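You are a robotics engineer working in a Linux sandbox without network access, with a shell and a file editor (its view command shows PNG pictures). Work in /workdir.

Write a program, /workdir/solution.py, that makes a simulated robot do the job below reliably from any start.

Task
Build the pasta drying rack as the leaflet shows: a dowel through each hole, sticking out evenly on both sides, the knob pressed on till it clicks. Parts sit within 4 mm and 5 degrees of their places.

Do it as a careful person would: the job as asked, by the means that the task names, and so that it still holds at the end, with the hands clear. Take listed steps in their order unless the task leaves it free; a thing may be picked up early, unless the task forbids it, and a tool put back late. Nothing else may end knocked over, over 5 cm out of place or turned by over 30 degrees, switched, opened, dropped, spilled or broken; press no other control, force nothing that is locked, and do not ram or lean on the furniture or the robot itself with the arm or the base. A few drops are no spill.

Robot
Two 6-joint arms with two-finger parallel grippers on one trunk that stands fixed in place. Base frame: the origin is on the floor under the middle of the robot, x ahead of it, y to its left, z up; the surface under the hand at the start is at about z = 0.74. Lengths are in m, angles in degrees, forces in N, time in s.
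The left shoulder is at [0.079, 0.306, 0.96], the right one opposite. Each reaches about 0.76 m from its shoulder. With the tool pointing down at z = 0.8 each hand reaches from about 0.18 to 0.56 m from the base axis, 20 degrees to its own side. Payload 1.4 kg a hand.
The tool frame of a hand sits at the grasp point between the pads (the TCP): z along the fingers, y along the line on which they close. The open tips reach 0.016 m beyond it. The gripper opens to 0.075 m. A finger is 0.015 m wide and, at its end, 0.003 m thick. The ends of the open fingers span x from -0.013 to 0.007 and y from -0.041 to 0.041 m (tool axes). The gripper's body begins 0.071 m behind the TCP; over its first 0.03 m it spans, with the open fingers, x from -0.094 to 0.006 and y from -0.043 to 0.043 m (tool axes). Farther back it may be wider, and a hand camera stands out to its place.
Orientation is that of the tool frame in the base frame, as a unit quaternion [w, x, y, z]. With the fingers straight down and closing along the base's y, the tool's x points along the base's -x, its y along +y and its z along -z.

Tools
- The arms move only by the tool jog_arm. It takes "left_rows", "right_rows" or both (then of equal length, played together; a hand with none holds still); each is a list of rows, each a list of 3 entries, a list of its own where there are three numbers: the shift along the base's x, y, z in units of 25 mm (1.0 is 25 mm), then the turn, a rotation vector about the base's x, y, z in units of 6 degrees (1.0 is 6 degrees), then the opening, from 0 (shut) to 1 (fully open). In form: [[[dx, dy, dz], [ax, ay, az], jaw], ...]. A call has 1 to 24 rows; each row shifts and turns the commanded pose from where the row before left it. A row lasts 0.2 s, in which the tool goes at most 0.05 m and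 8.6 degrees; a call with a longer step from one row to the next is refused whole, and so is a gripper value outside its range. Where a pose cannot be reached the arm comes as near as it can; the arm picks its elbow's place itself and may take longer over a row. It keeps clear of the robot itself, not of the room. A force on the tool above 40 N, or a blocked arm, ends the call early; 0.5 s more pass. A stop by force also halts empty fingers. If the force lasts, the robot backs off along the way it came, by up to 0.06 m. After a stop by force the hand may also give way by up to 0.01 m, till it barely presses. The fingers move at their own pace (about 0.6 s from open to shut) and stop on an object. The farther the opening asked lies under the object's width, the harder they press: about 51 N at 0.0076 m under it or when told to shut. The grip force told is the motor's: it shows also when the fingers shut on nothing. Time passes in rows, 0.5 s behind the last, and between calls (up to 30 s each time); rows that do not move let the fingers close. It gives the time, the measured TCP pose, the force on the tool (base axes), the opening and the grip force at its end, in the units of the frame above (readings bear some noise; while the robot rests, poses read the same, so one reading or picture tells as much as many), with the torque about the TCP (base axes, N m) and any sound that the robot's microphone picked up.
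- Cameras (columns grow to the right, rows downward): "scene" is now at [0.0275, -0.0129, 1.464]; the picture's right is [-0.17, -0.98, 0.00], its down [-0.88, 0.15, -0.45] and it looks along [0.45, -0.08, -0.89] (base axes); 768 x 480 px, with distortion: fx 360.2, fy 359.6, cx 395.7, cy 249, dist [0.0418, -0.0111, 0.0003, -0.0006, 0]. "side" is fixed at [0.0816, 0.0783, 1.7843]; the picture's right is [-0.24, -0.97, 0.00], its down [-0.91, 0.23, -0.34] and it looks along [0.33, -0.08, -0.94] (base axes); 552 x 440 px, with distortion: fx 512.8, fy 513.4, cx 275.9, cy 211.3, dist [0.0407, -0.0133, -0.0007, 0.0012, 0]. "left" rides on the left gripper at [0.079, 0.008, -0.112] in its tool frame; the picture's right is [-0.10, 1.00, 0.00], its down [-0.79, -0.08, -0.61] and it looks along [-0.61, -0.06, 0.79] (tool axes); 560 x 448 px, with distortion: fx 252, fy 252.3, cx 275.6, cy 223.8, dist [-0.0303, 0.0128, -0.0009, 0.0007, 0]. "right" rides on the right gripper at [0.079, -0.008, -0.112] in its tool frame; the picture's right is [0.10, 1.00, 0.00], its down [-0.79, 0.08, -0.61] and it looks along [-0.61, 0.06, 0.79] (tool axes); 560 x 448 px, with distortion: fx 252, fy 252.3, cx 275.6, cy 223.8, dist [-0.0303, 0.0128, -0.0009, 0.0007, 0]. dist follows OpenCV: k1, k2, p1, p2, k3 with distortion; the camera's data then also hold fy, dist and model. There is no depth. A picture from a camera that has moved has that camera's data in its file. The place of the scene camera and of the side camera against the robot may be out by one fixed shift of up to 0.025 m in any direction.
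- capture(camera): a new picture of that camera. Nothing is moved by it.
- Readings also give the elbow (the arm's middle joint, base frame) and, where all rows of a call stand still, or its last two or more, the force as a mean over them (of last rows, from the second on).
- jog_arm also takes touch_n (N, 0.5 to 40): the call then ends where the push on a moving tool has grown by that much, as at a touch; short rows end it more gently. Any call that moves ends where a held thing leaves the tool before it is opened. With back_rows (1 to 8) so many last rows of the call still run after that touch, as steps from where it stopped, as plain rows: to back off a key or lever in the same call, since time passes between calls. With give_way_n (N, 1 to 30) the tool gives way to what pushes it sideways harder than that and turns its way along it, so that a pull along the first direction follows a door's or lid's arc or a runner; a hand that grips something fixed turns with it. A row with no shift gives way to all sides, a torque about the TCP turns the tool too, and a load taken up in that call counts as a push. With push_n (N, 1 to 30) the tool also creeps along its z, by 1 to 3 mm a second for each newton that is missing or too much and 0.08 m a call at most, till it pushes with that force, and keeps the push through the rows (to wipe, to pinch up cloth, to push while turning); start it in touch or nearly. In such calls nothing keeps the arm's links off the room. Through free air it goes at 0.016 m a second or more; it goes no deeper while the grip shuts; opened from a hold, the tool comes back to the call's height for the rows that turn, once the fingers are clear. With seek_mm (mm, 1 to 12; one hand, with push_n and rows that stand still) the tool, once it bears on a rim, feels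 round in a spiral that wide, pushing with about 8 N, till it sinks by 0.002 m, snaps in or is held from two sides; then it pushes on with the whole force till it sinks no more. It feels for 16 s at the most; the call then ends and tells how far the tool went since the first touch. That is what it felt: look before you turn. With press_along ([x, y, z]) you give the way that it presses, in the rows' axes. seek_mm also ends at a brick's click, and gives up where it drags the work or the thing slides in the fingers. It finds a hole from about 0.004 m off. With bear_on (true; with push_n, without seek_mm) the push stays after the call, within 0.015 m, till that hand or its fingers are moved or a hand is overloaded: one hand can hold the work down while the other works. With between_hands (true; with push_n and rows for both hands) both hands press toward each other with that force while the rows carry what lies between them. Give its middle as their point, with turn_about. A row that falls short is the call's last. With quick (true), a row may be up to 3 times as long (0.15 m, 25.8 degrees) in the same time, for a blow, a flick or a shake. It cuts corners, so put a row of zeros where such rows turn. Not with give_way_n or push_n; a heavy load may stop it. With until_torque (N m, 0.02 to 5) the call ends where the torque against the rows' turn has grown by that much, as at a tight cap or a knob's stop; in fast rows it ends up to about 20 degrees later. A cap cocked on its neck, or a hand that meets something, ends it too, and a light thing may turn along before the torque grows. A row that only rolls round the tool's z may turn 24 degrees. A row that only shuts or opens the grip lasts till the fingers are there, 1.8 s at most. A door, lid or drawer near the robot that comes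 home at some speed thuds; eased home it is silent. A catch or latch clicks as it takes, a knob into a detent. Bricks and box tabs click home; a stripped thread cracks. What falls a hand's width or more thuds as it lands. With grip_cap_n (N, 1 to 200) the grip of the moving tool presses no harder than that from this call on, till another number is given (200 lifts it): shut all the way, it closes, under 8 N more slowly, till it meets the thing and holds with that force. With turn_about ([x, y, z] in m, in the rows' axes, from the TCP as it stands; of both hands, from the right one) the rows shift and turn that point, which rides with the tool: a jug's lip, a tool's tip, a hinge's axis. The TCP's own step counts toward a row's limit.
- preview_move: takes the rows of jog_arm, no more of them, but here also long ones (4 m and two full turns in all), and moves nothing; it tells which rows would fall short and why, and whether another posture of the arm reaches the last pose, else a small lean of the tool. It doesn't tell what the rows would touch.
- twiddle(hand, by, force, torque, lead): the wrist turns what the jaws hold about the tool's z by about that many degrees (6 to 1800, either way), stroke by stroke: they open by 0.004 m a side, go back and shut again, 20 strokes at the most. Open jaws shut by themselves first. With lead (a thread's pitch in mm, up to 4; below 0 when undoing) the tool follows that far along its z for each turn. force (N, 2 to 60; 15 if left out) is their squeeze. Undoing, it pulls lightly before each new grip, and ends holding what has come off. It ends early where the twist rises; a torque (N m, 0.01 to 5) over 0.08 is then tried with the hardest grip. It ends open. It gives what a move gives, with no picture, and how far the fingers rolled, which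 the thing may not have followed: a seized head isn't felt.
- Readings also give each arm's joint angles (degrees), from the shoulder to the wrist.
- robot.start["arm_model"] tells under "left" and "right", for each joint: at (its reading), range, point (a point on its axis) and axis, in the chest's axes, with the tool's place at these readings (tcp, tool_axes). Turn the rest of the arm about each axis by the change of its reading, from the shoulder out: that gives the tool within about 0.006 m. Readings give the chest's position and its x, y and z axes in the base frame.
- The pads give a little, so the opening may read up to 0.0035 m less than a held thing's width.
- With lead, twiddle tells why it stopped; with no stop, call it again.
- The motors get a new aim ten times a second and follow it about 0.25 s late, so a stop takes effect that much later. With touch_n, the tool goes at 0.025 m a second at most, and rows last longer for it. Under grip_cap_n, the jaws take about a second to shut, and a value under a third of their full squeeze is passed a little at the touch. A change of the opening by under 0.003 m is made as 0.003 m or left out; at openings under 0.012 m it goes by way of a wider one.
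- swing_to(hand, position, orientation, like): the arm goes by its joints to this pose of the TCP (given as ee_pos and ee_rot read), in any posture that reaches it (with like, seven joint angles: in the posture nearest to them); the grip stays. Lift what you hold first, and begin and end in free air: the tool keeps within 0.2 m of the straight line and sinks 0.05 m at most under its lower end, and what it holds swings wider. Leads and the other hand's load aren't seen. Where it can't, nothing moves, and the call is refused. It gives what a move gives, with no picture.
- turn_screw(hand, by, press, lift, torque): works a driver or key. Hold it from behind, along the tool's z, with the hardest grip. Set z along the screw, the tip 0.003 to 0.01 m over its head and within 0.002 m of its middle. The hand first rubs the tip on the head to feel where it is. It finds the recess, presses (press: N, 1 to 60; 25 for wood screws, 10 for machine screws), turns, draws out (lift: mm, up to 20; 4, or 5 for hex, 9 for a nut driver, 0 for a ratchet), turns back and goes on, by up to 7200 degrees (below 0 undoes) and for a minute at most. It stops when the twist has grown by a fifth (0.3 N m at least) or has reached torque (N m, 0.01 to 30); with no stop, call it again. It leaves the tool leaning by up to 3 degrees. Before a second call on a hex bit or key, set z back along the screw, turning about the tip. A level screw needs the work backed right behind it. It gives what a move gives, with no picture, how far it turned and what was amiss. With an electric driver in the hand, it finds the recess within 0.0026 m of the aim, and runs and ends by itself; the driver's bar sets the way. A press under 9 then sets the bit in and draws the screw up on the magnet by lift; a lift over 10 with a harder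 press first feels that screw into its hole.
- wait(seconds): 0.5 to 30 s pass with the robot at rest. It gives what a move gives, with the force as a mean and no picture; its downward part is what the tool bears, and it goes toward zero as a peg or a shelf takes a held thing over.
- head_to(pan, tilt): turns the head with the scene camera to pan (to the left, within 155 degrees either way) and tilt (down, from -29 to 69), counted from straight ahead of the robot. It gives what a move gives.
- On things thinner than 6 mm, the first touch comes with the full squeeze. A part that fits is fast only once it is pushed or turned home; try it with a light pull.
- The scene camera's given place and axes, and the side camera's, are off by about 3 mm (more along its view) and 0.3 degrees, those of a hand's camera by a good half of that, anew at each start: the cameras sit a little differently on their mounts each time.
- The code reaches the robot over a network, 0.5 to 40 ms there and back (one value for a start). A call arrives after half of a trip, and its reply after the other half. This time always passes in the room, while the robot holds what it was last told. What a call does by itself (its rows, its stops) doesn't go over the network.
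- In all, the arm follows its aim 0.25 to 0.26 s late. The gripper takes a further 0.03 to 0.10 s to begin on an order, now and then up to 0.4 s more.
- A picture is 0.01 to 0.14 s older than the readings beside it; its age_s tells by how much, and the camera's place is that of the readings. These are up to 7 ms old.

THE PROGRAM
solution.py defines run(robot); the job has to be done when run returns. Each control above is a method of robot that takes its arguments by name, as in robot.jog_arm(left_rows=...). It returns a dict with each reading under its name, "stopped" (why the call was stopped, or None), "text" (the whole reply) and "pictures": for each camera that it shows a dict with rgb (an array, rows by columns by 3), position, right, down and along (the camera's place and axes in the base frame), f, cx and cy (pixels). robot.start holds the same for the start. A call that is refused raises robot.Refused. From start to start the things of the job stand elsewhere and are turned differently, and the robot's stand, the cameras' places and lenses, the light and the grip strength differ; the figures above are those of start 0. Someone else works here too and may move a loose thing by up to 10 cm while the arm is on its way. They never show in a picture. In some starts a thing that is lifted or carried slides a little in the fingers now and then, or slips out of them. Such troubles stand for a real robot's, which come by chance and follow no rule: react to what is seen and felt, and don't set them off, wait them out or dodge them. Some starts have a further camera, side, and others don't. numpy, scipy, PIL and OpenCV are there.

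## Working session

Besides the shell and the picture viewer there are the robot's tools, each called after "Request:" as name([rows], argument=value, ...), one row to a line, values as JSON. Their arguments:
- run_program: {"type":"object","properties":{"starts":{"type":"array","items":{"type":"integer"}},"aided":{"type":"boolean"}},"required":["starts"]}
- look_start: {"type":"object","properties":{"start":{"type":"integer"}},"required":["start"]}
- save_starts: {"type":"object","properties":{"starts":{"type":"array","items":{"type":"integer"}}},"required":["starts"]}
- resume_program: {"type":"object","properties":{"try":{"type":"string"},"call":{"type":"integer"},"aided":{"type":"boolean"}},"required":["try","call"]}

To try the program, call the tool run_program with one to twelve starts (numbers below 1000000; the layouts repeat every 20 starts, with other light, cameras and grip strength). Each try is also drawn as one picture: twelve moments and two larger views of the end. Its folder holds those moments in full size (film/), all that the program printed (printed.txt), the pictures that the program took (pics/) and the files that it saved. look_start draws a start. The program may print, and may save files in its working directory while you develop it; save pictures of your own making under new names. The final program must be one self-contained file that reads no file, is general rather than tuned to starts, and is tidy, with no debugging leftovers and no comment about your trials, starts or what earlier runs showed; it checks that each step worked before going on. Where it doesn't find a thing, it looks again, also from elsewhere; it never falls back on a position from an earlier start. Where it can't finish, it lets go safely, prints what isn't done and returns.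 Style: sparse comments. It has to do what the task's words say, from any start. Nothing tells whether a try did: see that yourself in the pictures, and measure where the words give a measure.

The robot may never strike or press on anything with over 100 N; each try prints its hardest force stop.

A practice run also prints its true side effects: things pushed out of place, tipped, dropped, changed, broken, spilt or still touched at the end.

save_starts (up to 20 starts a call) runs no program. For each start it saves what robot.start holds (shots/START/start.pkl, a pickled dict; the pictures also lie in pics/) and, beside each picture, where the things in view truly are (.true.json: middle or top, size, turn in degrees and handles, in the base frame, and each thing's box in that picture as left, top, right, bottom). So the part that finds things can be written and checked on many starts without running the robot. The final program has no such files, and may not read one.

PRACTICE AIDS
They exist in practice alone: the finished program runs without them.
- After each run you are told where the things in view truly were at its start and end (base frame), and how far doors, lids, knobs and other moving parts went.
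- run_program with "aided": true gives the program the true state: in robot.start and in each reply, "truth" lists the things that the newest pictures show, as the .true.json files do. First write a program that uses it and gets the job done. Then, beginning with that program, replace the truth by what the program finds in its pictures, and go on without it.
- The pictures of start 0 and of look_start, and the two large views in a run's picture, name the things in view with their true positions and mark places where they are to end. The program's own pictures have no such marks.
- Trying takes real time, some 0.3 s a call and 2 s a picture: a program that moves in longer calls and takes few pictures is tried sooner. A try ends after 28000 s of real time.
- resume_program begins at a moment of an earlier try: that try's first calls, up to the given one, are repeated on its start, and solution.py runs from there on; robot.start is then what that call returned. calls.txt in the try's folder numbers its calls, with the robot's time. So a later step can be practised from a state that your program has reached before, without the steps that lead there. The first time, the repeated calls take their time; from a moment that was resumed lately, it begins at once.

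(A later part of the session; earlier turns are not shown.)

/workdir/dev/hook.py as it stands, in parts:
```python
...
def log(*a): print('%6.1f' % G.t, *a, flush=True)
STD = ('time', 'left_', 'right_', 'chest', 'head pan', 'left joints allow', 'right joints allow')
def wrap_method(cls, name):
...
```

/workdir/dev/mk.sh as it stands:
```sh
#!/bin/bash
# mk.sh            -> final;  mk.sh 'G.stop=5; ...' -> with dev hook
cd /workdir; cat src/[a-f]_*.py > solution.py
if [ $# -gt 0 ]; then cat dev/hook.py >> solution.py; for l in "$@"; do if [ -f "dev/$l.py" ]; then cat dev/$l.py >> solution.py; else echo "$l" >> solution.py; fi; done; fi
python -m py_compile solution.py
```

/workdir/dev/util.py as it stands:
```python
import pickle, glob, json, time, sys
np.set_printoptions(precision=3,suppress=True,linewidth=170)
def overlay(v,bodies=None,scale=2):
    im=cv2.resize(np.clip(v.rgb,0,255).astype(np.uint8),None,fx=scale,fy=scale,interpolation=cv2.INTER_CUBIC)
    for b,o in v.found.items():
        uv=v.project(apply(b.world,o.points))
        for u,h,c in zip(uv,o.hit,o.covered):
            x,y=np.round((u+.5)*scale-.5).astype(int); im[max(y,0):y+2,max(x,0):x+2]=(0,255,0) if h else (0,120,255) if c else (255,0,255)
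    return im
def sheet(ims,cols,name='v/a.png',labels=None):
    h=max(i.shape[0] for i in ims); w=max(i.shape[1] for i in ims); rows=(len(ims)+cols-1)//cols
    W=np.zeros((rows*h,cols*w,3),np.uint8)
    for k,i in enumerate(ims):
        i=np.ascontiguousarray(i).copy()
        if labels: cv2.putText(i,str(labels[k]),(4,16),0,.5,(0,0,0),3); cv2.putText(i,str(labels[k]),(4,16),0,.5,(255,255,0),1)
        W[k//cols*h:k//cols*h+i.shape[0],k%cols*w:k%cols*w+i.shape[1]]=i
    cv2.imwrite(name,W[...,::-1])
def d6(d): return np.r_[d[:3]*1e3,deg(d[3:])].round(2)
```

```bash
cd /workdir; sed -n 271,530p src/f_job.py
```

```text
            self.slacken(body, [2, 0.5, 2], [0.5, 1.5, 0.7])
            self.jostle()
            for _ in self.watch(arm, mouth + np.array([way * a + Z * b for a, b in sights]), way, poses):
                views = self.confirm(cameras, bodies)
                if body.shape is DOWEL:
                    self.seek_ends(views, body)
                for _ in range(2):
                    if norm(gap(goal(0), body.world)[3:]) > rad(0.7) or norm(miss(0.01)) > 0.004:
                        arm.line(goal(0.01) @ inv(body.T))
                        self.confirm(cameras, bodies)
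            for _ in range(7):
                arm.shift(miss(0.0025), 0.004)
                self.confirm(cameras, bodies)
                if norm(np.cross(miss(0.0025), way)) < 0.0008 and norm(miss(0.0025)) < 0.002:
                    break
            t, side = np.arange(1, 21)[:, None], unit(np.cross(way, X + Z))
            stir = np.cos(1.25 * t) * side + np.sin(1.25 * t) * np.cross(way, side)
            arm.play(shift(0.00045 * t * way + 0.0005 * np.minimum(np.minimum(t, 20 - t), 3) * stir) @ arm.aim, 0)
            arm.shift(min(0.011, how.depth / 2) * way, 0.002)
            self.jostle()
            self.slacken(body, 0.2, 0.2)
            self.confirm(cameras, bodies)
            if -miss(0) @ way > min(0.008, how.depth / 2):
                return way
            arm.shift(-0.025 * way, 0.006)
        raise Trouble(f'the {how.name} would not go in')

    # The steps

    def get_ready(self):
        for arm in self.arms:
            arm.park()
        self.call('head_to', pan=-5, tilt=58)
        self.call('wait', seconds=0.5)

    def move(self, body, place):
        plan = self.fetch([body], None, place @ HANDLING[body.shape].turns)
        self.put_down(plan.arm, plan.seat)

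    def knob_place(self, spot):
        """A free place near the knob, if possible one from which it can be fetched when the rack stands on that spot."""
        (near, right), (far, left) = self.area
        places = shift([[x, y, TABLE + KNOB_RADIUS] for x in np.arange(max(near + 0.01, 0.19), far, 0.015)
                        for y in np.arange(right, left, 0.015)])
        room = np.minimum(self.footing(self.knob, places), Obstacles([Body(spot, None, FOOT)]).distance(carried(places, KNOB.beads)))
        places, best = places[room > 0.018], (0, None)
        for place in places[np.argsort(norm(places[:, :3, 3] - self.knob.place, axis=1))]:
            later = min(max(self.knob_comfort(spot, place), 1), 12)
            if later > best[0]:
                now = self.plan([self.knob], None, place @ HANDLING[KNOB].turns).comfort
                best = (min(later, now), place) if min(later, now) > best[0] else best
            if best[0] == 12:
                break
        return best[1]

    def draw_post_near(self):
        """From far out the post can't be taken at an angle that lets the wrist stand it upright."""
        self.empty_hands()
        grasp = self.post.world @ HANDLING[POST].grasps.reshape(4, 4, -1, 4, 4)[:, 1, 2]
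        grasp = grasp[grasp[:, 2, 2].argmin()]
        places = self.post.T @ shift(-np.outer([0.06, 0.045, 0.03], Z))
        places = places[self.footing(self.post, places) > 0]
        if len(places) and max(arm.chain.margin(arm.joints(grasp)) for arm in self.arms) < 0:
            self.move(self.post, places[0])

    def empty_hands(self):
        for arm in self.arms:
            if arm.load:
                self.put_down(arm, self.homes[arm.load])

    def place_foot(self):
        self.empty_hands()
        spot, self.first = self.choose_spot()
        if spot is self.foot.T:
            return
        if Obstacles([Body(spot, None, FOOT)]).distance(carried(self.knob.T, KNOB.beads)) < 0.012:
            place = self.knob_place(spot)
            if place is None:
                raise Trouble('there is no room for the knob')
            self.move(self.knob, place)
        self.move(self.foot, spot)
        if norm(self.foot.place - spot[:3, 3]) > 0.01 or abs(self.foot.T[:3, 0] @ spot[:3, 1]) > 0.1:
            raise Trouble('the foot came to stand off its spot')

    def clear_knob(self):
        """Move the knob if the finished rack would bar the way to it."""
        self.empty_hands()
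        if self.knob_comfort(self.foot.T, self.knob.T) < 6:
            place = self.knob_place(self.foot.T)
            if place is not None:
                self.move(self.knob, place)

    def set_post(self):
        if self.post.parent is self.foot:
            return
        plan = self.fetch([self.post], self.foot, SEATED)
        arm, bodies = plan.arm, [self.post, self.foot]
        self.enter(plan, self.foot, [(-0.003, 0), (0, 0.07)])
        for _ in range(4):
            arm.shift(-0.008 * Z, 0.003)
            self.jostle()
            self.slacken(self.post, 0.5, 0.3)
            self.confirm([arm.other], bodies)
            if gap(self.post.world, self.foot.world @ plan.seat)[2] < 0.0015:
                break
        else:
            arm.shift(0.06 * Z, 0.008)
            raise Trouble('the post sticks in the foot')
        arm.shift(gap(arm.told, arm.aim)[2] * Z)
        self.release(arm, self.foot)
        self.post.T = plan.seat
        self.belief.forget(self.post, spread([0.5, 0.5, 0.3], 1))
        self.confirm([arm.other], bodies)

    def offset(self, k):
        """The move that would leave the dowel in hole k sticking out evenly."""
        axis = self.post.world[:3, :3] @ hole_axis(k)
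        return axis * ((apply(self.post.world, HOLES[k] * Z) - self.holes[k].place) @ axis)

    def course(self, k, ahead, dip):
        """The pose of the dowel in hole k, this much further along a dipping line through the upright post."""
        T, centre = self.holes[k].world, apply(self.foot.world, self.post.T[:3, 3] + HOLES[k] * Z)
        way = unit(unit(self.offset(k) * [1, 1, 0]) - rad(dip) * Z)
        R = rot(np.cross(T[:3, 0], way) * np.sign(T[:3, 0] @ way)) @ T[:3, :3]
        return pose(R, centre + way * ((T[:3, 3] - centre) @ way + ahead))

    def slide(self, arm, k):
        """Move the held dowel to the middle, watching whether it runs through the post or takes the rack along."""
        dowel, dip, last = self.holes[k], DIP, 0 * X
        bodies = [dowel, self.post, self.foot]
        for _ in range(16):
            before = self.offset(k)
            if norm(before) < (0.001 if before @ last > 0 else 0.0017):
                return
            way, step = unit(before * [1, 1, 0]), min(norm(before), 0.025)
            if way @ last <= 0:
                arm.shift(arm.error(self.course(k, 0, dip) @ inv(dowel.T)), 0.004, 0)
            arm.shift(arm.error(self.course(k, step, dip) @ inv(dowel.T))[:3], 0.005)
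            self.jostle()
            self.belief.loosen(self.foot, spread([200 * step, 0, 0], 0, np.c_[way, np.cross(Z, way), Z]))
            self.slacken(dowel, 0.3, 0.15)
            astray = self.observe([self.picture(arm.other)], bodies)
            lag, last = step if astray else step - (before - self.offset(k)) @ way, way
            if lag > 0.011:
                arm.shift(-lag * way, 0.005)
                self.jostle()
                self.confirm([arm.other], bodies)
                dip, last = min(dip + 1, 4), 0 * X
        raise Trouble(f'dowel {k + 1} sticks in its hole')

    def regrip(self, k):
        """Take hold of the dowel in hole k near its longer end, with the other hand's camera watching."""
        dowel, how, d = self.holes[k], HANDLING[DOWEL], self.offset(k)
        if dowel.world[:3, 0] @ d < 0:
            dowel.T = dowel.T @ spin(Z, 180)
        grasps = (spin(X, np.arange(0, 360, 15))[:, None] @ how.grasps).reshape(-1, 4, 4)
        T = shift(np.outer([0, 0.5, 1], d)) @ (dowel.world @ grasps)[:, None]
        T = np.concatenate([T, T[:, ::2] @ shift(-HOVER * Z)], 1)
        comfort = np.array([arm.comfort(T, arm.obstacles([dowel]), how.opening) for arm in self.arms])
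        a, g = np.unravel_index((comfort + 3 * T[:, 0, 2, 2] ** 2).argmax(), comfort.shape)
        if comfort[a, g] < 0:
            raise Trouble(f'dowel {k + 1} cannot be reached')
        self.grasp(self.arms[a], dowel, lambda: dowel.world @ grasps[g], -T[g, 0, :3, 2])
        return self.arms[a], T[g]

    def thread(self, k):
        sights = [(-0.003, 0), (-0.06, 0), (-0.003, -0.03)]
        for _ in range(3):
            if self.holes[k] is None:
                plan = self.fetch(self.spare_dowels(), self.post, threaded(k), self.first.other if k % 2 else self.first)
                self.enter(plan, self.post, sights)
                arm, poses, self.holes[k] = plan.arm, None, plan.body
            elif norm(self.offset(k)) < 0.0022:
                return
            else:
                arm, poses = self.regrip(k)
            dowel, way = self.holes[k], unit(self.offset(k))
            try:
                if poses is not None:
                    mouth = apply(self.post.world, HOLES[k] * Z) - POST_HALF * way
                    next(self.watch(arm, mouth + [way * a + Z * b for a, b in sights[::2]], way, poses))
                    self.confirm([arm.other], [dowel, self.post, self.foot])
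                self.slide(arm, k)
            finally:
                if arm.load and norm(self.offset(k)) < DOWEL_HALF - POST_HALF:
                    self.release(arm, self.post)
                elif arm.load:
                    self.holes[k] = None
                    arm.shift(-0.04 * way, 0.006)
            self.belief.loosen(dowel, spread([1, 0.3, 0.3], [0, 0.8, 0.8], dowel.T[:3, :3]))
            self.seek_ends(self.confirm([arm.other, None], [dowel, self.post, self.foot]), dowel)
        if norm(self.offset(k)) > 0.0022:
            raise Trouble(f'dowel {k + 1} is not in the middle')

    def press_knob(self):
        if self.clicked:
            return
        plan = self.fetch([self.knob], self.post, CAPPED)
        arm, self.sounds = plan.arm, []
        self.enter(plan, self.post, [(0.007, 0), (0.05, 0)])
        steady = arm.told
        try:
            for _ in range(14):
                if any(word in ''.join(self.sounds) for word in ('snap', 'click')):
                    self.clicked = True
                    break
                arm.bear(-3 * Z, steady)
        finally:
            arm.shift(gap(arm.told, arm.aim), 0.008)
            if arm.load and not self.clicked:
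                arm.shift(0.03 * Z, 0.006)
        if not self.clicked:
            raise Trouble('the knob did not click')
        self.release(arm, self.post)

    def attempt(self, step, *arguments):
        for tries_left in range(4, -1, -1):
            try:
                return step(*arguments)
            except Trouble:
                if not tries_left:
                    raise
            with suppress(Trouble):
                self.recover()

    def recover(self):
        self.call('wait', seconds=1.5)
        with suppress(Slipped):
            self.feel()
        for arm in self.arms:
            try:
                arm.park()
            except Trouble:
                arm.back_off()
        self.survey()

    def build(self):
        self.attempt(self.get_ready)
        self.attempt(self.survey)
        self.attempt(self.calibrate)
        self.attempt(self.furnish)
        self.attempt(self.draw_post_near)
        self.attempt(self.place_foot)
        self.attempt(self.set_post)
        self.attempt(self.clear_knob)
        for k in range(len(HOLES)):
            self.attempt(self.thread, k)
        self.attempt(self.press_knob)
        self.attempt(self.survey)


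def run(robot):
    job = Job(robot)
    try:
        job.build()
    except Trouble as trouble:
        print('Not done:', trouble)
```

```bash
cd /workdir; dev/mk.sh 'G.verbose=False'
```

```text
(no output)
```

Request:
run_program(starts=[1,2,3,4], aided=true)

```text
start 1: the program ran to its end; ended at 978 s after 638 calls; force stops 1, the hardest at 40 N; side effects: none; picture: runs/030_start1/film.png
truly, at the start (base frame, m): rack foot middle [0.405, -0.09, 0.755], turned -105.0 degrees; rack post middle [0.339, 0.059, 0.754], turned -86.0 degrees; long dowel middle [0.332, 0.248, 0.757], turned 0.0 degrees; long dowel middle [0.333, 0.208, 0.757], turned 0.0 degrees; long dowel middle [0.353, -0.245, 0.757], turned -1.0 degrees; long dowel middle [0.352, -0.285, 0.757], turned -1.0 degrees; long dowel middle [0.333, 0.168, 0.757], turned 0.0 degrees; long dowel middle [0.333, 0.129, 0.757], turned 0.0 degrees; long dowel middle [0.352, -0.325, 0.757], turned -1.0 degrees; long dowel middle [0.351, -0.364, 0.757], turned -1.0 degrees; red knob middle [0.249, -0.128, 0.756], turned -98.0 degrees; dowel rest middle [0.333, 0.188, 0.748], turned -90.0 degrees; dowel rest middle [0.352, -0.304, 0.748], turned -91.0 degrees; leaflet middle [0.634, -0.038, 0.873], turned -92.0 degrees; long peppermint stick middle [0.465, 0.346, 0.758], turned -90.0 degrees
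truly, at the end (base frame, m): rack foot middle [0.337, -0.106, 0.755], turned -135.0 degrees; rack post middle [0.337, -0.105, 0.889], turned -135.0 degrees; long dowel middle [0.338, -0.105, 0.976], turned 45.0 degrees; long dowel middle [0.338, -0.105, 0.928], turned 45.0 degrees; long dowel middle [0.336, -0.104, 0.856], turned -45.0 degrees; long dowel middle [0.338, -0.106, 0.904], turned -46.0 degrees; long dowel middle [0.338, -0.105, 0.88], turned 45.0 degrees; long dowel middle [0.337, -0.106, 0.832], turned 44.0 degrees; long dowel middle [0.336, -0.104, 0.952], turned -45.0 degrees; long dowel middle [0.337, -0.105, 1.0], turned -44.0 degrees; red knob middle [0.337, -0.105, 1.036], turned -144.0 degrees; gingerbread man middle [0.245, 0.518, 0.778], turned -90.0 degrees; short peppermint stick middle [0.27, 0.462, 0.769], turned -90.0 degrees; fir tree cookie middle [0.295, 0.518, 0.779], turned -90.0 degrees; short peppermint stick middle [0.32, 0.462, 0.769], turned -90.0 degrees; surfboard cookie middle [0.345, 0.518, 0.783], turned -90.0 degrees
ss_knob
 902.6  pick k right grasp 7 comfort 0 [ 379.29 -218.65  756.13]
 908.8    !! None ['stops so far: 2, the hardest at 40 N']
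 909.9    !! None ['stops so far: 2, the hardest at 40 N']
 915.4    !! None ['stops so far: 2, the hardest at 40 N']
 916.1    !! None ['stops so far: 2, the hardest at 40 N']
 917.6    !! None ['stops so far: 2, the hardest at 40 N']
 918.5    !! None ['stops so far: 2, the hardest at 40 N']
 920.1    !! None ['stops so far: 2, the hardest at 40 N']
 921.8    !! None ['stops so far: 2, the hardest at 40 N']
 922.9    !! None ['stops so far: 2, the hardest at 40 N']
 924.2    !! None ['stops so far: 2, the hardest at 40 N']
 924.2  held width 0.0304
 924.2  enter k right comfort 18 way [ 0.    0.01 -1.  ]
 928.9    !! None ['stops so far: 2, the hardest at 40 N']
 934.3    !! None ['stops so far: 2, the hardest at 40 N']
 935.9    !! None ['stops so far: 2, the hardest at 40 N']
 937.5    !! None ['stops so far: 2, the hardest at 40 N']
 943.1    !! None ['stops so far: 2, the hardest at 40 N']
 945.4    !! None ['stops so far: 2, the hardest at 40 N']
 947.0    !! None ['stops so far: 2, the hardest at 40 N']
 951.7    !! None ['stops so far: 2, the hardest at 40 N']
 953.2    !! None ['stops so far: 2, the hardest at 40 N']
 953.2  entered [ 1.2 -0.4  1.9  0.7 -1.6 -0.1]
 954.8    !! None ['stops so far: 2, the hardest at 40 N']
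 956.2    !! None ['stops so far: 2, the hardest at 40 N']
 957.5    !! None ['stops so far: 2, the hardest at 40 N']
 958.8    !! None ['stops so far: 2, the hardest at 40 N']
 960.0    !! None ['stops so far: 2, the hardest at 40 N']
 961.1    !! None ['stops so far: 2, the hardest at 40 N']
 962.2    !! None ['heard: snap', 'stops so far: 2, the hardest at 40 N']
 964.6    !! None ['stops so far: 2, the hardest at 40 N']
 965.7    !! None ['stops so far: 2, the hardest at 40 N']
 967.5    !! None ['stops so far: 2, the hardest at 40 N']
 967.5    TRUE post [ 337. -105.  889.] 0:-0.7 1:-1.4 2:0.7 3:1.4 4:0.7 5:-1.4 6:0.7 7:0.0 | est -0.3 -1.3 0.3 -0.2 0.6 0.2 -0.4 0.6
 967.5 checkpoint 17 call 633 cpu 105
 967.5 STEP 18 survey
 972.9    !! None ['stops so far: 2, the hardest at 40 N']
 973.6    !! None ['stops so far: 2, the hardest at 40 N']
 977.8    !! None ['stops so far: 2, the hardest at 40 N']
 977.8   find 230 missing []
 977.8    TRUE post [ 337. -105.  889.] 0:-0.7 1:-1.4 2:0.7 3:1.4 4:0.7 5:-1.4 6:0.7 7:0.0 | est -0.3 -1.3 0.3 -0.2 0.6 0.2 -0.4 0.6
 977.8 checkpoint 18 call 638 cpu 106

start 2: the program ran to its end; ended at 874 s after 609 calls; force stops 2, the hardest at 43 N; side effects: none; picture: runs/030_start2/film.png
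truly, at the start (base frame, m): rack foot middle [0.26, -0.149, 0.755], turned -175.0 degrees; rack post middle [0.327, -0.03, 0.754], turned -91.0 degrees; long dowel middle [0.297, 0.177, 0.757], turned -2.0 degrees; long dowel middle [0.295, 0.137, 0.757], turned -2.0 degrees; long dowel middle [0.287, -0.33, 0.757], turned -5.0 degrees; long dowel middle [0.284, -0.37, 0.757], turned -5.0 degrees; long dowel middle [0.293, 0.097, 0.757], turned -2.0 degrees; long dowel middle [0.292, 0.058, 0.757], turned -2.0 degrees; long dowel middle [0.281, -0.41, 0.757], turned -5.0 degrees; long dowel middle [0.278, -0.449, 0.757], turned -5.0 degrees; red knob middle [0.396, -0.23, 0.756], turned 64.0 degrees; dowel rest middle [0.283, -0.389, 0.748], turned -95.0 degrees; dowel rest middle [0.294, 0.118, 0.748], turned -92.0 degrees; long peppermint stick middle [0.415, 0.246, 0.758], turned -90.0 degrees; leaflet middle [0.585, -0.16, 0.873], turned -91.0 degrees; short peppermint stick middle [0.27, 0.362, 0.769], turned -90.0 degrees
truly, at the end (base frame, m): rack foot middle [0.318, -0.182, 0.755], turned -135.0 degrees; rack post middle [0.318, -0.181, 0.889], turned -135.0 degrees; long dowel middle [0.318, -0.182, 0.976], turned 45.0 degrees; long dowel middle [0.32, -0.18, 0.928], turned 46.0 degrees; long dowel middle [0.318, -0.182, 0.856], turned -44.0 degrees; long dowel middle [0.319, -0.182, 0.904], turned -45.0 degrees; long dowel middle [0.317, -0.183, 0.88], turned 46.0 degrees; long dowel middle [0.318, -0.182, 0.832], turned 46.0 degrees; long dowel middle [0.321, -0.184, 0.952], turned -45.0 degrees; long dowel middle [0.32, -0.183, 1.0], turned -45.0 degrees; red knob middle [0.318, -0.181, 1.036], turned 126.0 degrees; gingerbread man middle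 [0.195, 0.418, 0.778], turned -90.0 degrees; fir tree cookie middle [0.245, 0.418, 0.779], turned -90.0 degrees; surfboard cookie middle [0.295, 0.418, 0.783], turned -90.0 degrees; short peppermint stick middle [0.22, 0.362, 0.769], turned -90.0 degrees; cookie rack middle [0.245, 0.4, 0.747], turned -90.0 degrees
st at 43 N']
 803.8  ends -0.3 doubt 1.8 offset 1.3
 803.8    TRUE post [ 318. -182.  889.] 0:-0.7 1:0.0 2:-2.1 3:0.7 4:2.1 5:3.5 6:-0.7 7:2.1 | est -0.4 0.7 -0.7 0.2 -1.3 0.3 -2.2 1.3
 803.8 checkpoint 16 call 560 cpu 76
 803.8 STEP 17 press_knob
 803.8  pick k right grasp 4 comfort 15 [307.57  12.91 756.28]
 810.2    !! None ['stops so far: 2, the hardest at 43 N']
 811.7    !! None ['stops so far: 2, the hardest at 43 N']
 816.3    !! None ['stops so far: 2, the hardest at 43 N']
 817.7    !! None ['stops so far: 2, the hardest at 43 N']
 819.2    !! None ['stops so far: 2, the hardest at 43 N']
 820.9    !! None ['stops so far: 2, the hardest at 43 N']
 822.0    !! None ['stops so far: 2, the hardest at 43 N']
 823.3    !! None ['stops so far: 2, the hardest at 43 N']
 823.3  held width 0.0299
 823.3  enter k right comfort 16 way [-0.01  0.   -1.  ]
 827.8    !! None ['stops so far: 2, the hardest at 43 N']
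 833.3    !! None ['stops so far: 2, the hardest at 43 N']
 834.6    !! None ['stops so far: 2, the hardest at 43 N']
 836.0    !! None ['stops so far: 2, the hardest at 43 N']
 841.5    !! None ['stops so far: 2, the hardest at 43 N']
 843.6    !! None ['stops so far: 2, the hardest at 43 N']
 845.1    !! None ['stops so far: 2, the hardest at 43 N']
 846.4    !! None ['stops so far: 2, the hardest at 43 N']
 847.7    !! None ['stops so far: 2, the hardest at 43 N']
 849.0    !! None ['stops so far: 2, the hardest at 43 N']
 853.7    !! None ['stops so far: 2, the hardest at 43 N']
 855.2    !! None ['stops so far: 2, the hardest at 43 N']
 855.2  entered [-0.1 -1.   1.7 -0.1 -0.6  0.7]
 856.5    !! None ['stops so far: 2, the hardest at 43 N']
 857.6    !! None ['heard: snap', 'stops so far: 2, the hardest at 43 N']
 859.0    !! None ['stops so far: 2, the hardest at 43 N']
 860.5    !! None ['stops so far: 2, the hardest at 43 N']
 862.2    !! None ['stops so far: 2, the hardest at 43 N']
 862.2    TRUE post [ 318. -181.  889.] 0:-0.7 1:0.7 2:-2.1 3:1.4 4:2.1 5:4.2 6:-0.7 7:2.8 | est -0.4 0.6 -0.7 0.1 -1.3 0.3 -2.2 1.3
 862.2 checkpoint 17 call 604 cpu 78
 862.2 STEP 18 survey
 867.5    !! None ['stops so far: 2, the hardest at 43 N']
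 869.6    !! None ['stops so far: 2, the hardest at 43 N']
 873.6    !! None ['stops so far: 2, the hardest at 43 N']
 873.6   find 217 missing []
 873.6    TRUE post [ 318. -181.  889.] 0:-0.7 1:0.7 2:-2.1 3:1.4 4:2.1 5:4.2 6:-0.7 7:2.8 | est -0.4 0.6 -0.7 0.1 -1.3 0.3 -2.2 1.3
 873.6 checkpoint 18 call 609 cpu 79

start 3: the program ran to its end; ended at 891 s after 611 calls; force stops 0; side effects: none; picture: runs/030_start3/film.png
truly, at the start (base frame, m): rack foot middle [0.301, -0.052, 0.755], turned 84.0 degrees; rack post middle [0.351, 0.07, 0.754], turned -90.0 degrees; long dowel middle [0.338, 0.28, 0.757], turned 5.0 degrees; long dowel middle [0.341, 0.24, 0.757], turned 5.0 degrees; long dowel middle [0.323, -0.192, 0.757], turned 10.0 degrees; long dowel middle [0.331, -0.231, 0.757], turned 10.0 degrees; long dowel middle [0.345, 0.2, 0.757], turned 5.0 degrees; long dowel middle [0.349, 0.162, 0.757], turned 5.0 degrees; long dowel middle [0.338, -0.27, 0.757], turned 10.0 degrees; long dowel middle [0.345, -0.309, 0.757], turned 10.0 degrees; red knob middle [0.459, -0.069, 0.756], turned -160.0 degrees; dowel rest middle [0.343, 0.221, 0.748], turned -85.0 degrees; dowel rest middle [0.334, -0.25, 0.748], turned -80.0 degrees; long peppermint stick middle [0.465, 0.346, 0.758], turned -90.0 degrees; leaflet middle [0.623, -0.073, 0.873], turned -89.0 degrees; short peppermint stick middle [0.32, 0.462, 0.769], turned -90.0 degrees
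truly, at the end (base frame, m): rack foot middle [0.33, -0.068, 0.755], turned 46.0 degrees; rack post middle [0.329, -0.068, 0.889], turned -134.0 degrees; long dowel middle [0.332, -0.066, 0.976], turned 46.0 degrees; long dowel middle [0.329, -0.069, 0.928], turned 46.0 degrees; long dowel middle [0.33, -0.068, 0.856], turned -44.0 degrees; long dowel middle [0.331, -0.069, 0.952], turned -44.0 degrees; long dowel middle [0.329, -0.069, 0.88], turned 45.0 degrees; long dowel middle [0.33, -0.068, 0.832], turned 45.0 degrees; long dowel middle [0.33, -0.068, 0.904], turned -43.0 degrees; long dowel middle [0.329, -0.068, 1.0], turned -44.0 degrees; red knob middle [0.459, -0.069, 0.756], turned -160.0 degrees; gingerbread man middle [0.245, 0.518, 0.778], turned -90.0 degrees; short peppermint stick middle [0.27, 0.462, 0.769], turned -90.0 degrees; fir tree cookie middle [0.295, 0.518, 0.779], turned -90.0 degrees; short peppermint stick middle [0.32, 0.462, 0.769], turned -90.0 degrees; surfboard cookie middle [0.345, 0.518, 0.783], turned -90.0 degrees
) 88(1.6/-0.1) 63(1.5/-0.2) 42(1.8/1.1) 15(1.9/0.5) 5(1.9/1.6) -> 0.0 foot [ 0.7  0.1 -0.2]
 662.3  ends -0.0 doubt 0.4 offset 0.4
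 662.3    TRUE post [329. -68. 889.] 0:0.7 1:0.7 2:-0.7 3:0.7 4:-0.7 5:0.7 | est 0.5 -0.2 -2.0 -0.5 -1.2 -0.4
 662.3 checkpoint 14 call 449 cpu 59
 662.3 STEP 15 thread 6
 662.3  pick d5 left grasp 13 comfort 24 [331.84 276.24 757.06]
 677.9  held width 0.0086
 677.9  enter d5 left comfort 24 way [-0.7  -0.72 -0.03]
 689.3  ends -2.2 doubt 2.2 
 706.2  entered [96.4 95.8  3.5 -0.   0.2 -0.4]
 720.3  slide 135(1.8/-0.0) 111(1.7/-0.0) 93(1.7/1.7) 68(1.8/1.8) 43(2.0/1.8) 19(2.0/1.8) -> 0.2 foot [ 0.5  0.2 -0. ]
 723.7  ends 8.4 doubt 1.4 offset 7.6
 723.7  REGRIP [ 5.4   5.37 -0.01]
 751.0  slide 6(0.9/0.1) 7(1.5/1.8) -> 0.8 foot [ 0.2  0.  -0. ]
 754.4  ends 4.8 doubt 1.4 offset 4.9
 754.4  REGRIP [-3.45 -3.45  0.01]
 779.3  slide 6(0.8/-0.1) 7(1.1/1.6) -> 0.3 foot [ 0. -0. -0.]
 782.3  ends -0.1 doubt 0.8 offset 1.7
 782.3    TRUE post [330. -68. 889.] 0:0.0 1:0.0 2:-1.4 3:0.0 4:0.0 5:0.0 6:2.8 | est 0.5 -0.2 -2.0 -0.5 -1.2 -0.4 1.7
 782.3 checkpoint 15 call 530 cpu 66
 782.3 STEP 16 thread 7
 782.3  pick d4 right grasp 15 comfort 26 [ 335.12 -316.79  757.7 ]
 798.8  held width 0.0086
 798.8  enter d4 right comfort 26 way [-0.71  0.71 -0.02]
 813.5  ends 8.3 doubt 1.0 
 826.9  entered [ 106.2 -100.     3.     0.8    1.9    0.3]
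 843.5  slide 146(1.1/1.4) 113(1.3/0.1) 88(1.5/-0.1) 65(1.6/-0.0) 46(1.8/1.4) 17(1.9/0.4) 6(1.7/1.5) 1(1.7/1.6) -> 0.3 foot [-0.1 -0.6 -0.2]
 846.9  ends 0.6 doubt 0.5 offset 3.2
 846.9  REGRIP [ 2.27 -2.26 -0.01]
 868.2  slide 4(1.5/0.2) -> 1.0 foot [-0.3  0.  -0.3]
 871.6  ends -0.1 doubt 1.7 offset 1.1
 871.6    TRUE post [329. -68. 889.] 0:0.7 1:0.7 2:-0.7 3:0.7 4:-0.7 5:2.1 6:3.5 7:0.0 | est 0.5 -0.2 -2.0 -0.6 -1.2 -0.4 1.7 -1.1
 871.6 checkpoint 16 call 601 cpu 71
 871.6 STEP 17 press_knob
 871.6 TROUBLE the knob cannot be brought to its place @ ['press_knob:1617', 'fetch:1373']
 883.9   find 219 missing []
 883.9 TROUBLE the knob cannot be brought to its place @ ['press_knob:1617', 'fetch:1373']
 886.2   find 220 missing []
 886.2 TROUBLE the knob cannot be brought to its place @ ['press_knob:1617', 'fetch:1373']
 888.5   find 221 missing []
 888.5 TROUBLE the knob cannot be brought to its place @ ['press_knob:1617', 'fetch:1373']
 890.9   find 222 missing []
 890.9 TROUBLE the knob cannot be brought to its place @ ['press_knob:1617', 'fetch:1373']
Not done: the knob cannot be brought to its place

start 4: the program ran to its end; ended at 827 s after 540 calls; force stops 0; side effects: none; picture: runs/030_start4/film.png
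truly, at the start (base frame, m): rack foot middle [0.353, -0.007, 0.755], turned -102.0 degrees; rack post middle [0.314, 0.12, 0.754], turned -90.0 degrees; long dowel middle [0.307, 0.329, 0.757], turned 2.0 degrees; long dowel middle [0.308, 0.289, 0.757], turned 2.0 degrees; long dowel middle [0.287, -0.18, 0.757], turned -4.0 degrees; long dowel middle [0.284, -0.22, 0.757], turned -4.0 degrees; long dowel middle [0.309, 0.249, 0.757], turned 2.0 degrees; long dowel middle [0.311, 0.21, 0.757], turned 2.0 degrees; long dowel middle [0.281, -0.26, 0.757], turned -4.0 degrees; long dowel middle [0.278, -0.298, 0.757], turned -4.0 degrees; red knob middle [0.222, -0.118, 0.756], turned 59.0 degrees; dowel rest middle [0.283, -0.239, 0.748], turned -94.0 degrees; dowel rest middle [0.309, 0.27, 0.748], turned -88.0 degrees; leaflet middle [0.583, -0.133, 0.873], turned -92.0 degrees; long peppermint stick middle [0.415, 0.396, 0.758], turned -90.0 degrees; gingerbread roof middle [0.415, 0.481, 0.755], turned -90.0 degrees
truly, at the end (base frame, m): rack foot middle [0.291, -0.033, 0.755], turned -171.0 degrees; rack post middle [0.291, -0.033, 0.889], turned -171.0 degrees; long dowel middle [0.195, 0.31, 0.757], turned 15.0 degrees; long dowel middle [0.291, -0.033, 0.928], turned 9.0 degrees; long dowel middle [0.291, -0.032, 0.856], turned -82.0 degrees; long dowel middle [0.291, -0.031, 0.904], turned -81.0 degrees; long dowel middle [0.29, -0.034, 0.88], turned 8.0 degrees; long dowel middle [0.299, -0.032, 0.831], turned 11.0 degrees; long dowel middle [0.291, -0.033, 0.952], turned -80.0 degrees; long dowel middle [0.277, -0.3, 0.757], turned -5.0 degrees; red knob middle [0.239, 0.084, 0.756], turned 44.0 degrees; dowel rest middle [0.24, 0.259, 0.748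], turned -75.0 degrees; long peppermint stick middle [0.415, 0.396, 0.758], turned -90.0 degrees; short peppermint stick middle [0.27, 0.512, 0.769], turned -90.0 degrees; gingerbread roof middle [0.415, 0.481, 0.755], turned -90.0 degrees; short peppermint stick middle [0.22, 0.512, 0.769], turned -90.0 degrees
0.4/1.6) 23(0.0/1.6) 7(-0.1/1.7) 1(0.6/1.5) -> 1.0 foot [-1.4  3.6 -0.1]
 711.5  ends 0.2 doubt 1.0 offset 0.1
 711.5    TRUE post [291. -33. 889.] 0:8.0 1:-1.0 2:-1.1 3:-2.0 4:0.0 5:0.0 | est -0.6 -0.4 -0.3 0.8 -1.6 0.1
 711.5 checkpoint 14 call 479 cpu 71
 711.5 STEP 15 thread 6
 711.5  pick d1 left grasp 15 comfort 15 [273.1  284.65 750.81]
 723.0   see 177l  | moved [0. 0. 0. 0. 0. 0.] ASTRAY d1
 723.0   see 177l  | moved [0. 0. 0. 0. 0. 0.] ASTRAY d1
 723.0 TROUBLE the dowel is not where it was @ ['thread:1589', 'fetch:1372', 'pick:1344', 'grasp:1318', 'inspect:1311', 'confirm:1297']
 730.2   find 178 missing []
 730.2  pick d1 left grasp 15 comfort 13 [200.23 315.18 751.39]
 748.8    !! None ["left hand out of reach, approached as far as the arm can: row 2 (row 2: the arm would meet the robot's body; short by 0.009 m and 0.0 degrees)"]
 751.3 TROUBLE the left arm was stopped: out of reach @ ['thread:1589', 'fetch:1372', 'pick:1344', 'grasp:1326', 'settle:845', 'line:842', 'shift:839', 'play:834']
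 756.4   find 183 missing []
 756.4  pick d1 left grasp 15 comfort 13 [200.27 315.   751.35]
 774.1    !! None ["left hand out of reach, approached as far as the arm can: row 2 (row 2: the arm would meet the robot's body; short by 0.007 m and 0.0 degrees)"]
 776.5 TROUBLE the left arm was stopped: out of reach @ ['thread:1589', 'fetch:1372', 'pick:1344', 'grasp:1326', 'settle:845', 'line:842', 'shift:839', 'play:834']
 781.7   find 188 missing []
 781.7  pick d1 left grasp 15 comfort 13 [200.27 314.94 751.33]
 792.9    !! None ["left hand out of reach, approached as far as the arm can: row 12 (row 12: the arm would meet the robot's body; short by 0.002 m and 7.0 degrees)"]
 799.7    !! None ["left hand out of reach, approached as far as the arm can: row 2 (row 2: the arm would meet the robot's body; short by 0.009 m and 0.0 degrees)"]
 802.1 TROUBLE the left arm was stopped: out of reach @ ['thread:1589', 'fetch:1372', 'pick:1344', 'grasp:1326', 'settle:845', 'line:842', 'shift:839', 'play:834']
 806.7   find 193 missing []
 806.7  pick d1 left grasp 15 comfort 11 [198.89 313.81 752.42]
 824.4    !! None ["left hand out of reach, approached as far as the arm can: row 2 (row 2: the arm would meet the robot's body; short by 0.007 m and 0.0 degrees)"]
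 826.9 TROUBLE the left arm was stopped: out of reach @ ['thread:1589', 'fetch:1372', 'pick:1344', 'grasp:1326', 'settle:845', 'line:842', 'shift:839', 'play:834']
Not done: the left arm was stopped: out of reach
```

```bash
cd /workdir; sed -i "s/STD = ('time', /STD = ('stops so far', 'time', /" dev/hook.py; cat > dev/lg.sh <<'E'
#!/bin/bash
# lg.sh RUN START [pattern-to-drop]
grep -v "None \['stops so far" /workdir/runs/$1_start$2/printed.txt | grep -v "checkpoint\|held width" | cut -c1-${3:-200}
E
chmod +x dev/lg.sh; dev/lg.sh 030 4 | head -90
```

```text
   0.0 STEP 1 get_ready
   9.8 STEP 2 survey
   9.8   find 0 missing []
   9.8 STEP 3 calibrate
  76.2 STEP 4 furnish
  81.0 STEP 5 draw_post_near
  81.0 STEP 6 place_foot
  81.0  pick f left grasp 7 comfort 20 [368.77  -0.05 739.95]
  99.0  put f [330.   -25.79 740.  ]
 108.7  put off [ 0.4 -0.7  0.2 -0.  -0.  -0.2]
 108.7 STEP 7 set_post
 108.7  pick p left grasp 22 comfort 15 [184.7  121.15 754.36]
 123.1  enter p left comfort 15 way [ 0. -0. -1.]
 151.8  entered [ 0.9  0.6  6.4 -0.3 -0.8  0. ]
 157.5 STEP 8 clear_knob
 157.5  pick k right grasp 5 comfort 13 [ 241.07 -115.17  756.9 ]
 176.9  put k [250.    88.21 756.  ]
 181.1   see 29r 30s  | moved [0. 0. 0. 0. 0. 0.] ASTRAY k
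 188.1  put off [ 1.2  4.6  0.2 -0.   0.   0. ]
 188.1 STEP 9 thread 0
 188.1  pick d0 left grasp 16 comfort 12 [317.78 215.52 757.57]
 209.9  enter d0 left comfort 12 way [-0.71 -0.7  -0.02]
 238.7   see 39r d0 51/75 | moved [ 0.2  0.1  0.7 -0.1  0.1 -0.1] ASTRAY p f
 273.4  entered [96.5 94.6  0.4 -0.3  1.1 -0.2]
 287.9  slide 135(1.5/-0.2) 111(1.7/0.1) 86(1.9/0.5) 62(1.8/0.3) 37(2.3/1.0) 12(2.2/0.7) -> 0.0 foot [ 0.2 -0.4  0.1]
 290.9  ends 0.1 doubt 0.4 offset 0.6
 290.9    TRUE post [308. -37. 889.] 0:0.0 | est -0.6
 290.9 STEP 10 thread 1
 290.9  pick d3 right grasp 13 comfort 23 [ 308.32 -173.34  757.33]
 308.2  enter d3 right comfort 23 way [-0.71  0.71 -0.03]
 340.1  entered [ 94.8 -97.1   3.9   0.   -0.1  -0.2]
 354.5  slide 136(1.8/0.2) 111(1.4/0.2) 87(1.6/0.2) 64(1.5/1.5) 41(1.5/1.9) 15(1.0/1.6) 2(1.3/1.9) -> 0.3 foot [0.6 0.4 0. ]
 357.6  ends 0.1 doubt 0.5 offset 0.1
 357.6    TRUE post [308. -36. 889.] 0:0.0 1:1.4 | est -0.6 -0.1
 357.6 STEP 11 thread 2
 357.6  pick d4 left grasp 13 comfort 24 [314.55 257.38 756.18]
 373.6  enter d4 left comfort 24 way [-0.72 -0.69 -0.03]
 400.8  entered [97.4 95.1  5.4  1.1 -0.5  0. ]
 414.3  slide 138(2.1/-0.1) 113(1.5/-0.1) 88(1.8/-0.1) 62(1.5/-0.1) 38(1.9/0.1) 12(1.5/-0.1) -> 0.7 foot [-0.   0.   0.1]
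 417.3  ends 0.1 doubt 0.4 offset 0.3
 417.3    TRUE post [309. -37. 889.] 0:-0.7 1:0.0 2:-0.7 | est -0.6 -0.4 -0.3
 417.3 STEP 12 thread 3
 417.3  pick d7 right grasp 13 comfort 24 [ 306.97 -215.84  756.22]
 435.3  enter d7 right comfort 24 way [-0.7   0.72 -0.03]
 455.2   see 99l p 76/84 f 46/46 | moved [ 0.1 -0.4 -0.   0.   0.   0. ] ASTRAY d7
 455.2  ends -11.5 doubt 3.0 
 458.5   see 101l d7 102/106 f 45/45 | moved [-0.4 -0.3  0.6 -0.   0.3  0.2] ASTRAY p
 460.2   see 102l d7 103/106 | moved [-0.6 -0.4  1.2 -0.2  0.9  0.2] ASTRAY p f
 461.8   see 103l d7 102/106 | moved [-0.2 -0.2  0.4 -0.   0.4  0.1] ASTRAY p f
 463.4   see 104l d7 76/106 | moved [-0.3 -0.3  0.2 -0.1  0.3  0.1] ASTRAY p f
 465.0   see 105l d7 94/106 | moved [-0.3 -0.2  0.2 -0.1  0.2  0.1] ASTRAY p f
 466.6   see 106l d7 103/106 | moved [-0.5 -0.4  0.6 -0.2  0.4  0.2] ASTRAY p f
 468.2   see 107l d7 102/106 | moved [-0.5 -0.4  0.8 -0.1  0.6  0.2] ASTRAY p f
 475.1   see 108l d7 93/101 | moved [-0.8 -0.4  0.6  0.2  0.6  0.3] ASTRAY p f
 484.5   see 109l d7 83/106 f 36/38 | moved [-0.8  1.5 -1.7  0.8  0.8  2. ] ASTRAY p
 484.5  ends 8.1 doubt 1.2 
 506.6  entered [  85.9 -106.     4.4    0.2    0.1   -0. ]
 521.1  slide 136(1.6/0.2) 114(1.5/1.0) 92(1.4/1.8) 66(1.3/1.8) 44(2.0/1.8) 18(1.5/1.8) 2(1.6/1.8) -> 0.5 foot [-0.1  0.8 -0. ]
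 524.2  ends 0.1 doubt 0.4 offset 0.8
 524.2    TRUE post [272.   6. 889.] 0:0.0 1:-0.6 2:-1.4 3:0.0 | est -0.6 -0.3 -0.3 0.8
 524.2 STEP 13 thread 4
 524.2  pick d2 left grasp 14 comfort 24 [311.67 296.99 756.15]
 540.6  enter d2 left comfort 24 way [-0.78 -0.63 -0.03]
 549.1   see 128r d2 79/98 | moved [ 11.2 -14.6  -2.7   0.2  -1.4   7.8] ASTRAY p f
 549.1  ends -11.6 doubt 3.6 
 552.1   see 129r d2 64/92 | moved [ 0.3 -1.3  0.5 -0.2  0.2  0.6] ASTRAY p f
 554.5   see 130r d2 49/65 | moved [-0.2  0.5 -0.2  0.  -0.1 -0.1] ASTRAY p f
 561.8   see 131r p 168/181 f 7/8 | moved [ 0.  -0.5  0.   0.   0.  -0. ] ASTRAY d2
 561.8   see 131r p 169/181 f 7/8 | moved [ 0.  -0.1 -0.   0.   0.  -0. ] ASTRAY d2
 561.8 TROUBLE the dowel is not where it was @ ['thread:1590', 'enter:1423', 'confirm:1297']
 570.6   see 132s f 31/31 k 48/48 d5 92/100 d6 84/102 | moved [-0.6  0.3 -0.1  0.   0.  -0.3] ASTRAY d1
 570.6   find 132 missing []
 570.6  put d2 [307.31 296.02 756.09]
 587.5  put off [ 0.7 -8.   0.   0.  -0.   0.1]
 587.5  pick d2 left grasp 16 comfort 14 [308.01 287.97 756.1 ]
 598.5  enter d2 left comfort 14 way [-0.98 -0.2  -0.06]
 631.8  entered [133.9  26.3   1.7  -0.2   0.8  -0.3]
 646.5  slide 137(1.6/-0.0) 114(1.7/-0.0) 88(1.7/0.1) 62(1.6/-0.0) 37(1.5/-0.1) 12(1.6/-0.0) 2(1.7/0.6) -> 1.6 foot [-0.1 -0.4 -0.3]
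 649.5  ends 0.0 doubt 0.5 offset 1.7
 649.5    TRUE post [292. -37. 889.] 0:8.2 1:-2.0 2:-1.0 3:-3.0 4:-1.0 | est -0.6 -0.4 -0.3 0.8 -1.7
 649.5 STEP 14 thread 5
 649.5  pick d6 right grasp 12 comfort 13 [ 305.63 -256.    756.39]
 666.7  enter d6 right comfort 13 way [-0.2   0.98 -0.02]
 692.3  entered [  27.2 -134.9    4.4    0.1   -0.4   -0.9]
 708.5  slide 137(1.4/0.2) 118(1.5/1.5) 93(1.1/1.5) 70(0.7/1.6) 46(0.4/1.6) 23(0.0/1.6) 7(-0.1/1.7) 1(0.6/1.5) -> 1.0 foot [-1.4  3.6 -0.1]
 711.5  ends 0.2 doubt 1.0 offset 0.1
 711.5    TRUE post [291. -33. 889.] 0:8.0 1:-1.0 2:-1.1 3:-2.0 4:0.0 5:0.0 | est -0.6 -0.4 -0.3 0.8 -1.6 0.1
 711.5 STEP 15 thread 6
 711.5  pick d1 left grasp 15 comfort 15 [273.1  284.65 750.81]
 723.0   see 177l  | moved [0. 0. 0. 0. 0. 0.] ASTRAY d1
```

View /workdir/runs/030_start4/film.png

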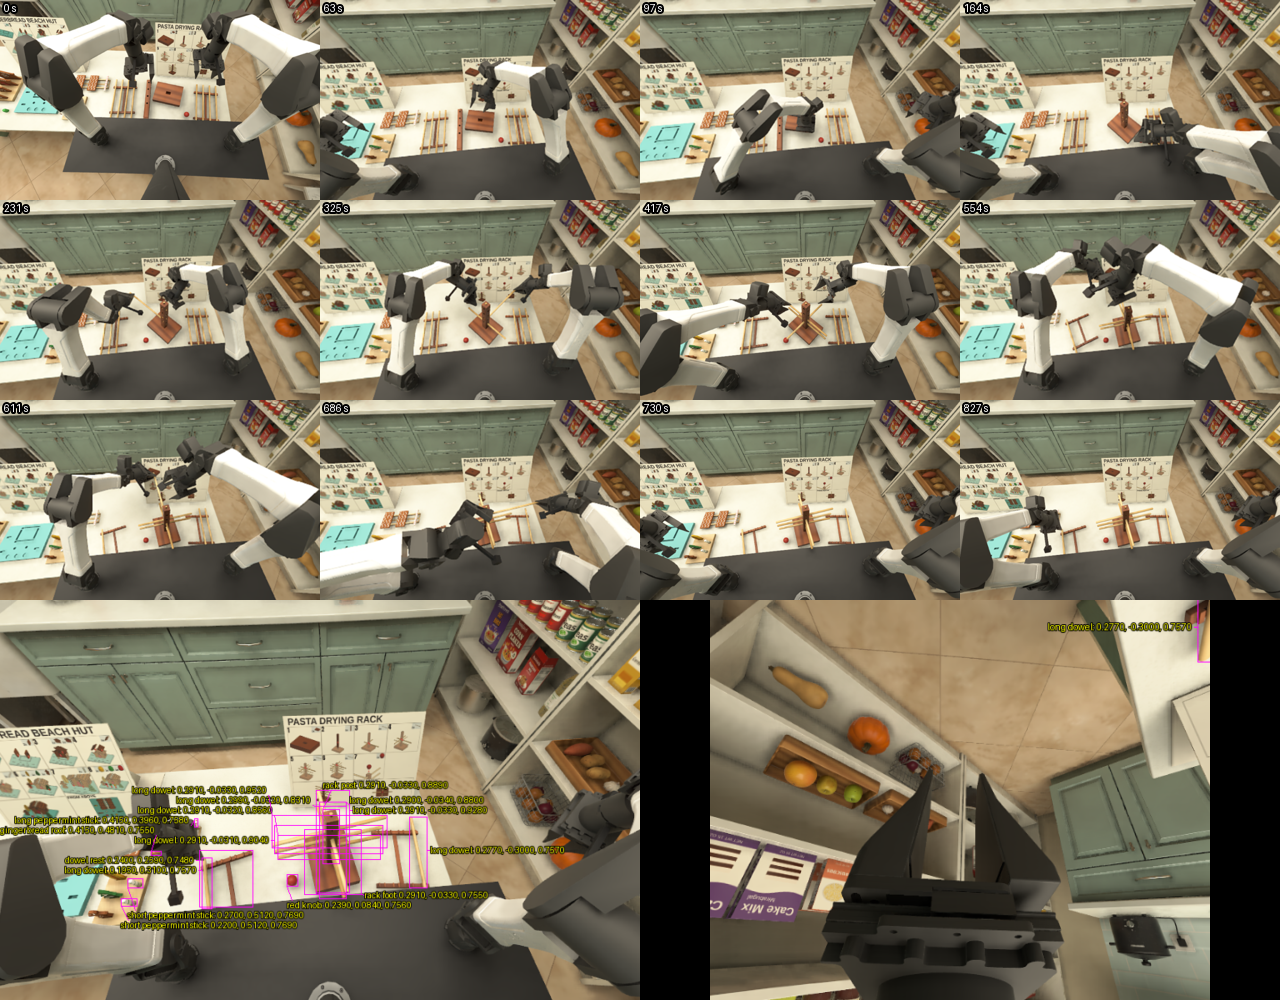

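```bash
cd /workdir; cat dev/sh.py; ls runs/030_start4/ | head -5; python dev/sh.py 030_start4 0.75 3 97 98 99 100 101 102
```

```text
import sys,glob,cv2,numpy as np
exec(open('/workdir/dev/util.py').read())
d=glob.glob(f'/workdir/runs/{sys.argv[1]}*')[0]; sc=float(sys.argv[2]); cols=int(sys.argv[3])
fs=[f for n in sys.argv[4:] for f in sorted(glob.glob(f'{d}/o{int(n):02d}_*')+glob.glob(f'{d}/o{int(n):03d}_*'))]
fs=list(dict.fromkeys(fs))
sheet([cv2.resize(cv2.imread(f)[...,::-1],None,fx=sc,fy=sc,interpolation=cv2.INTER_AREA) for f in fs],cols,'/workdir/v/a.png',[f.split('/')[-1] for f in fs])
calls.txt
ck1.pkl
ck10.pkl
ck11.pkl
ck12.pkl
```

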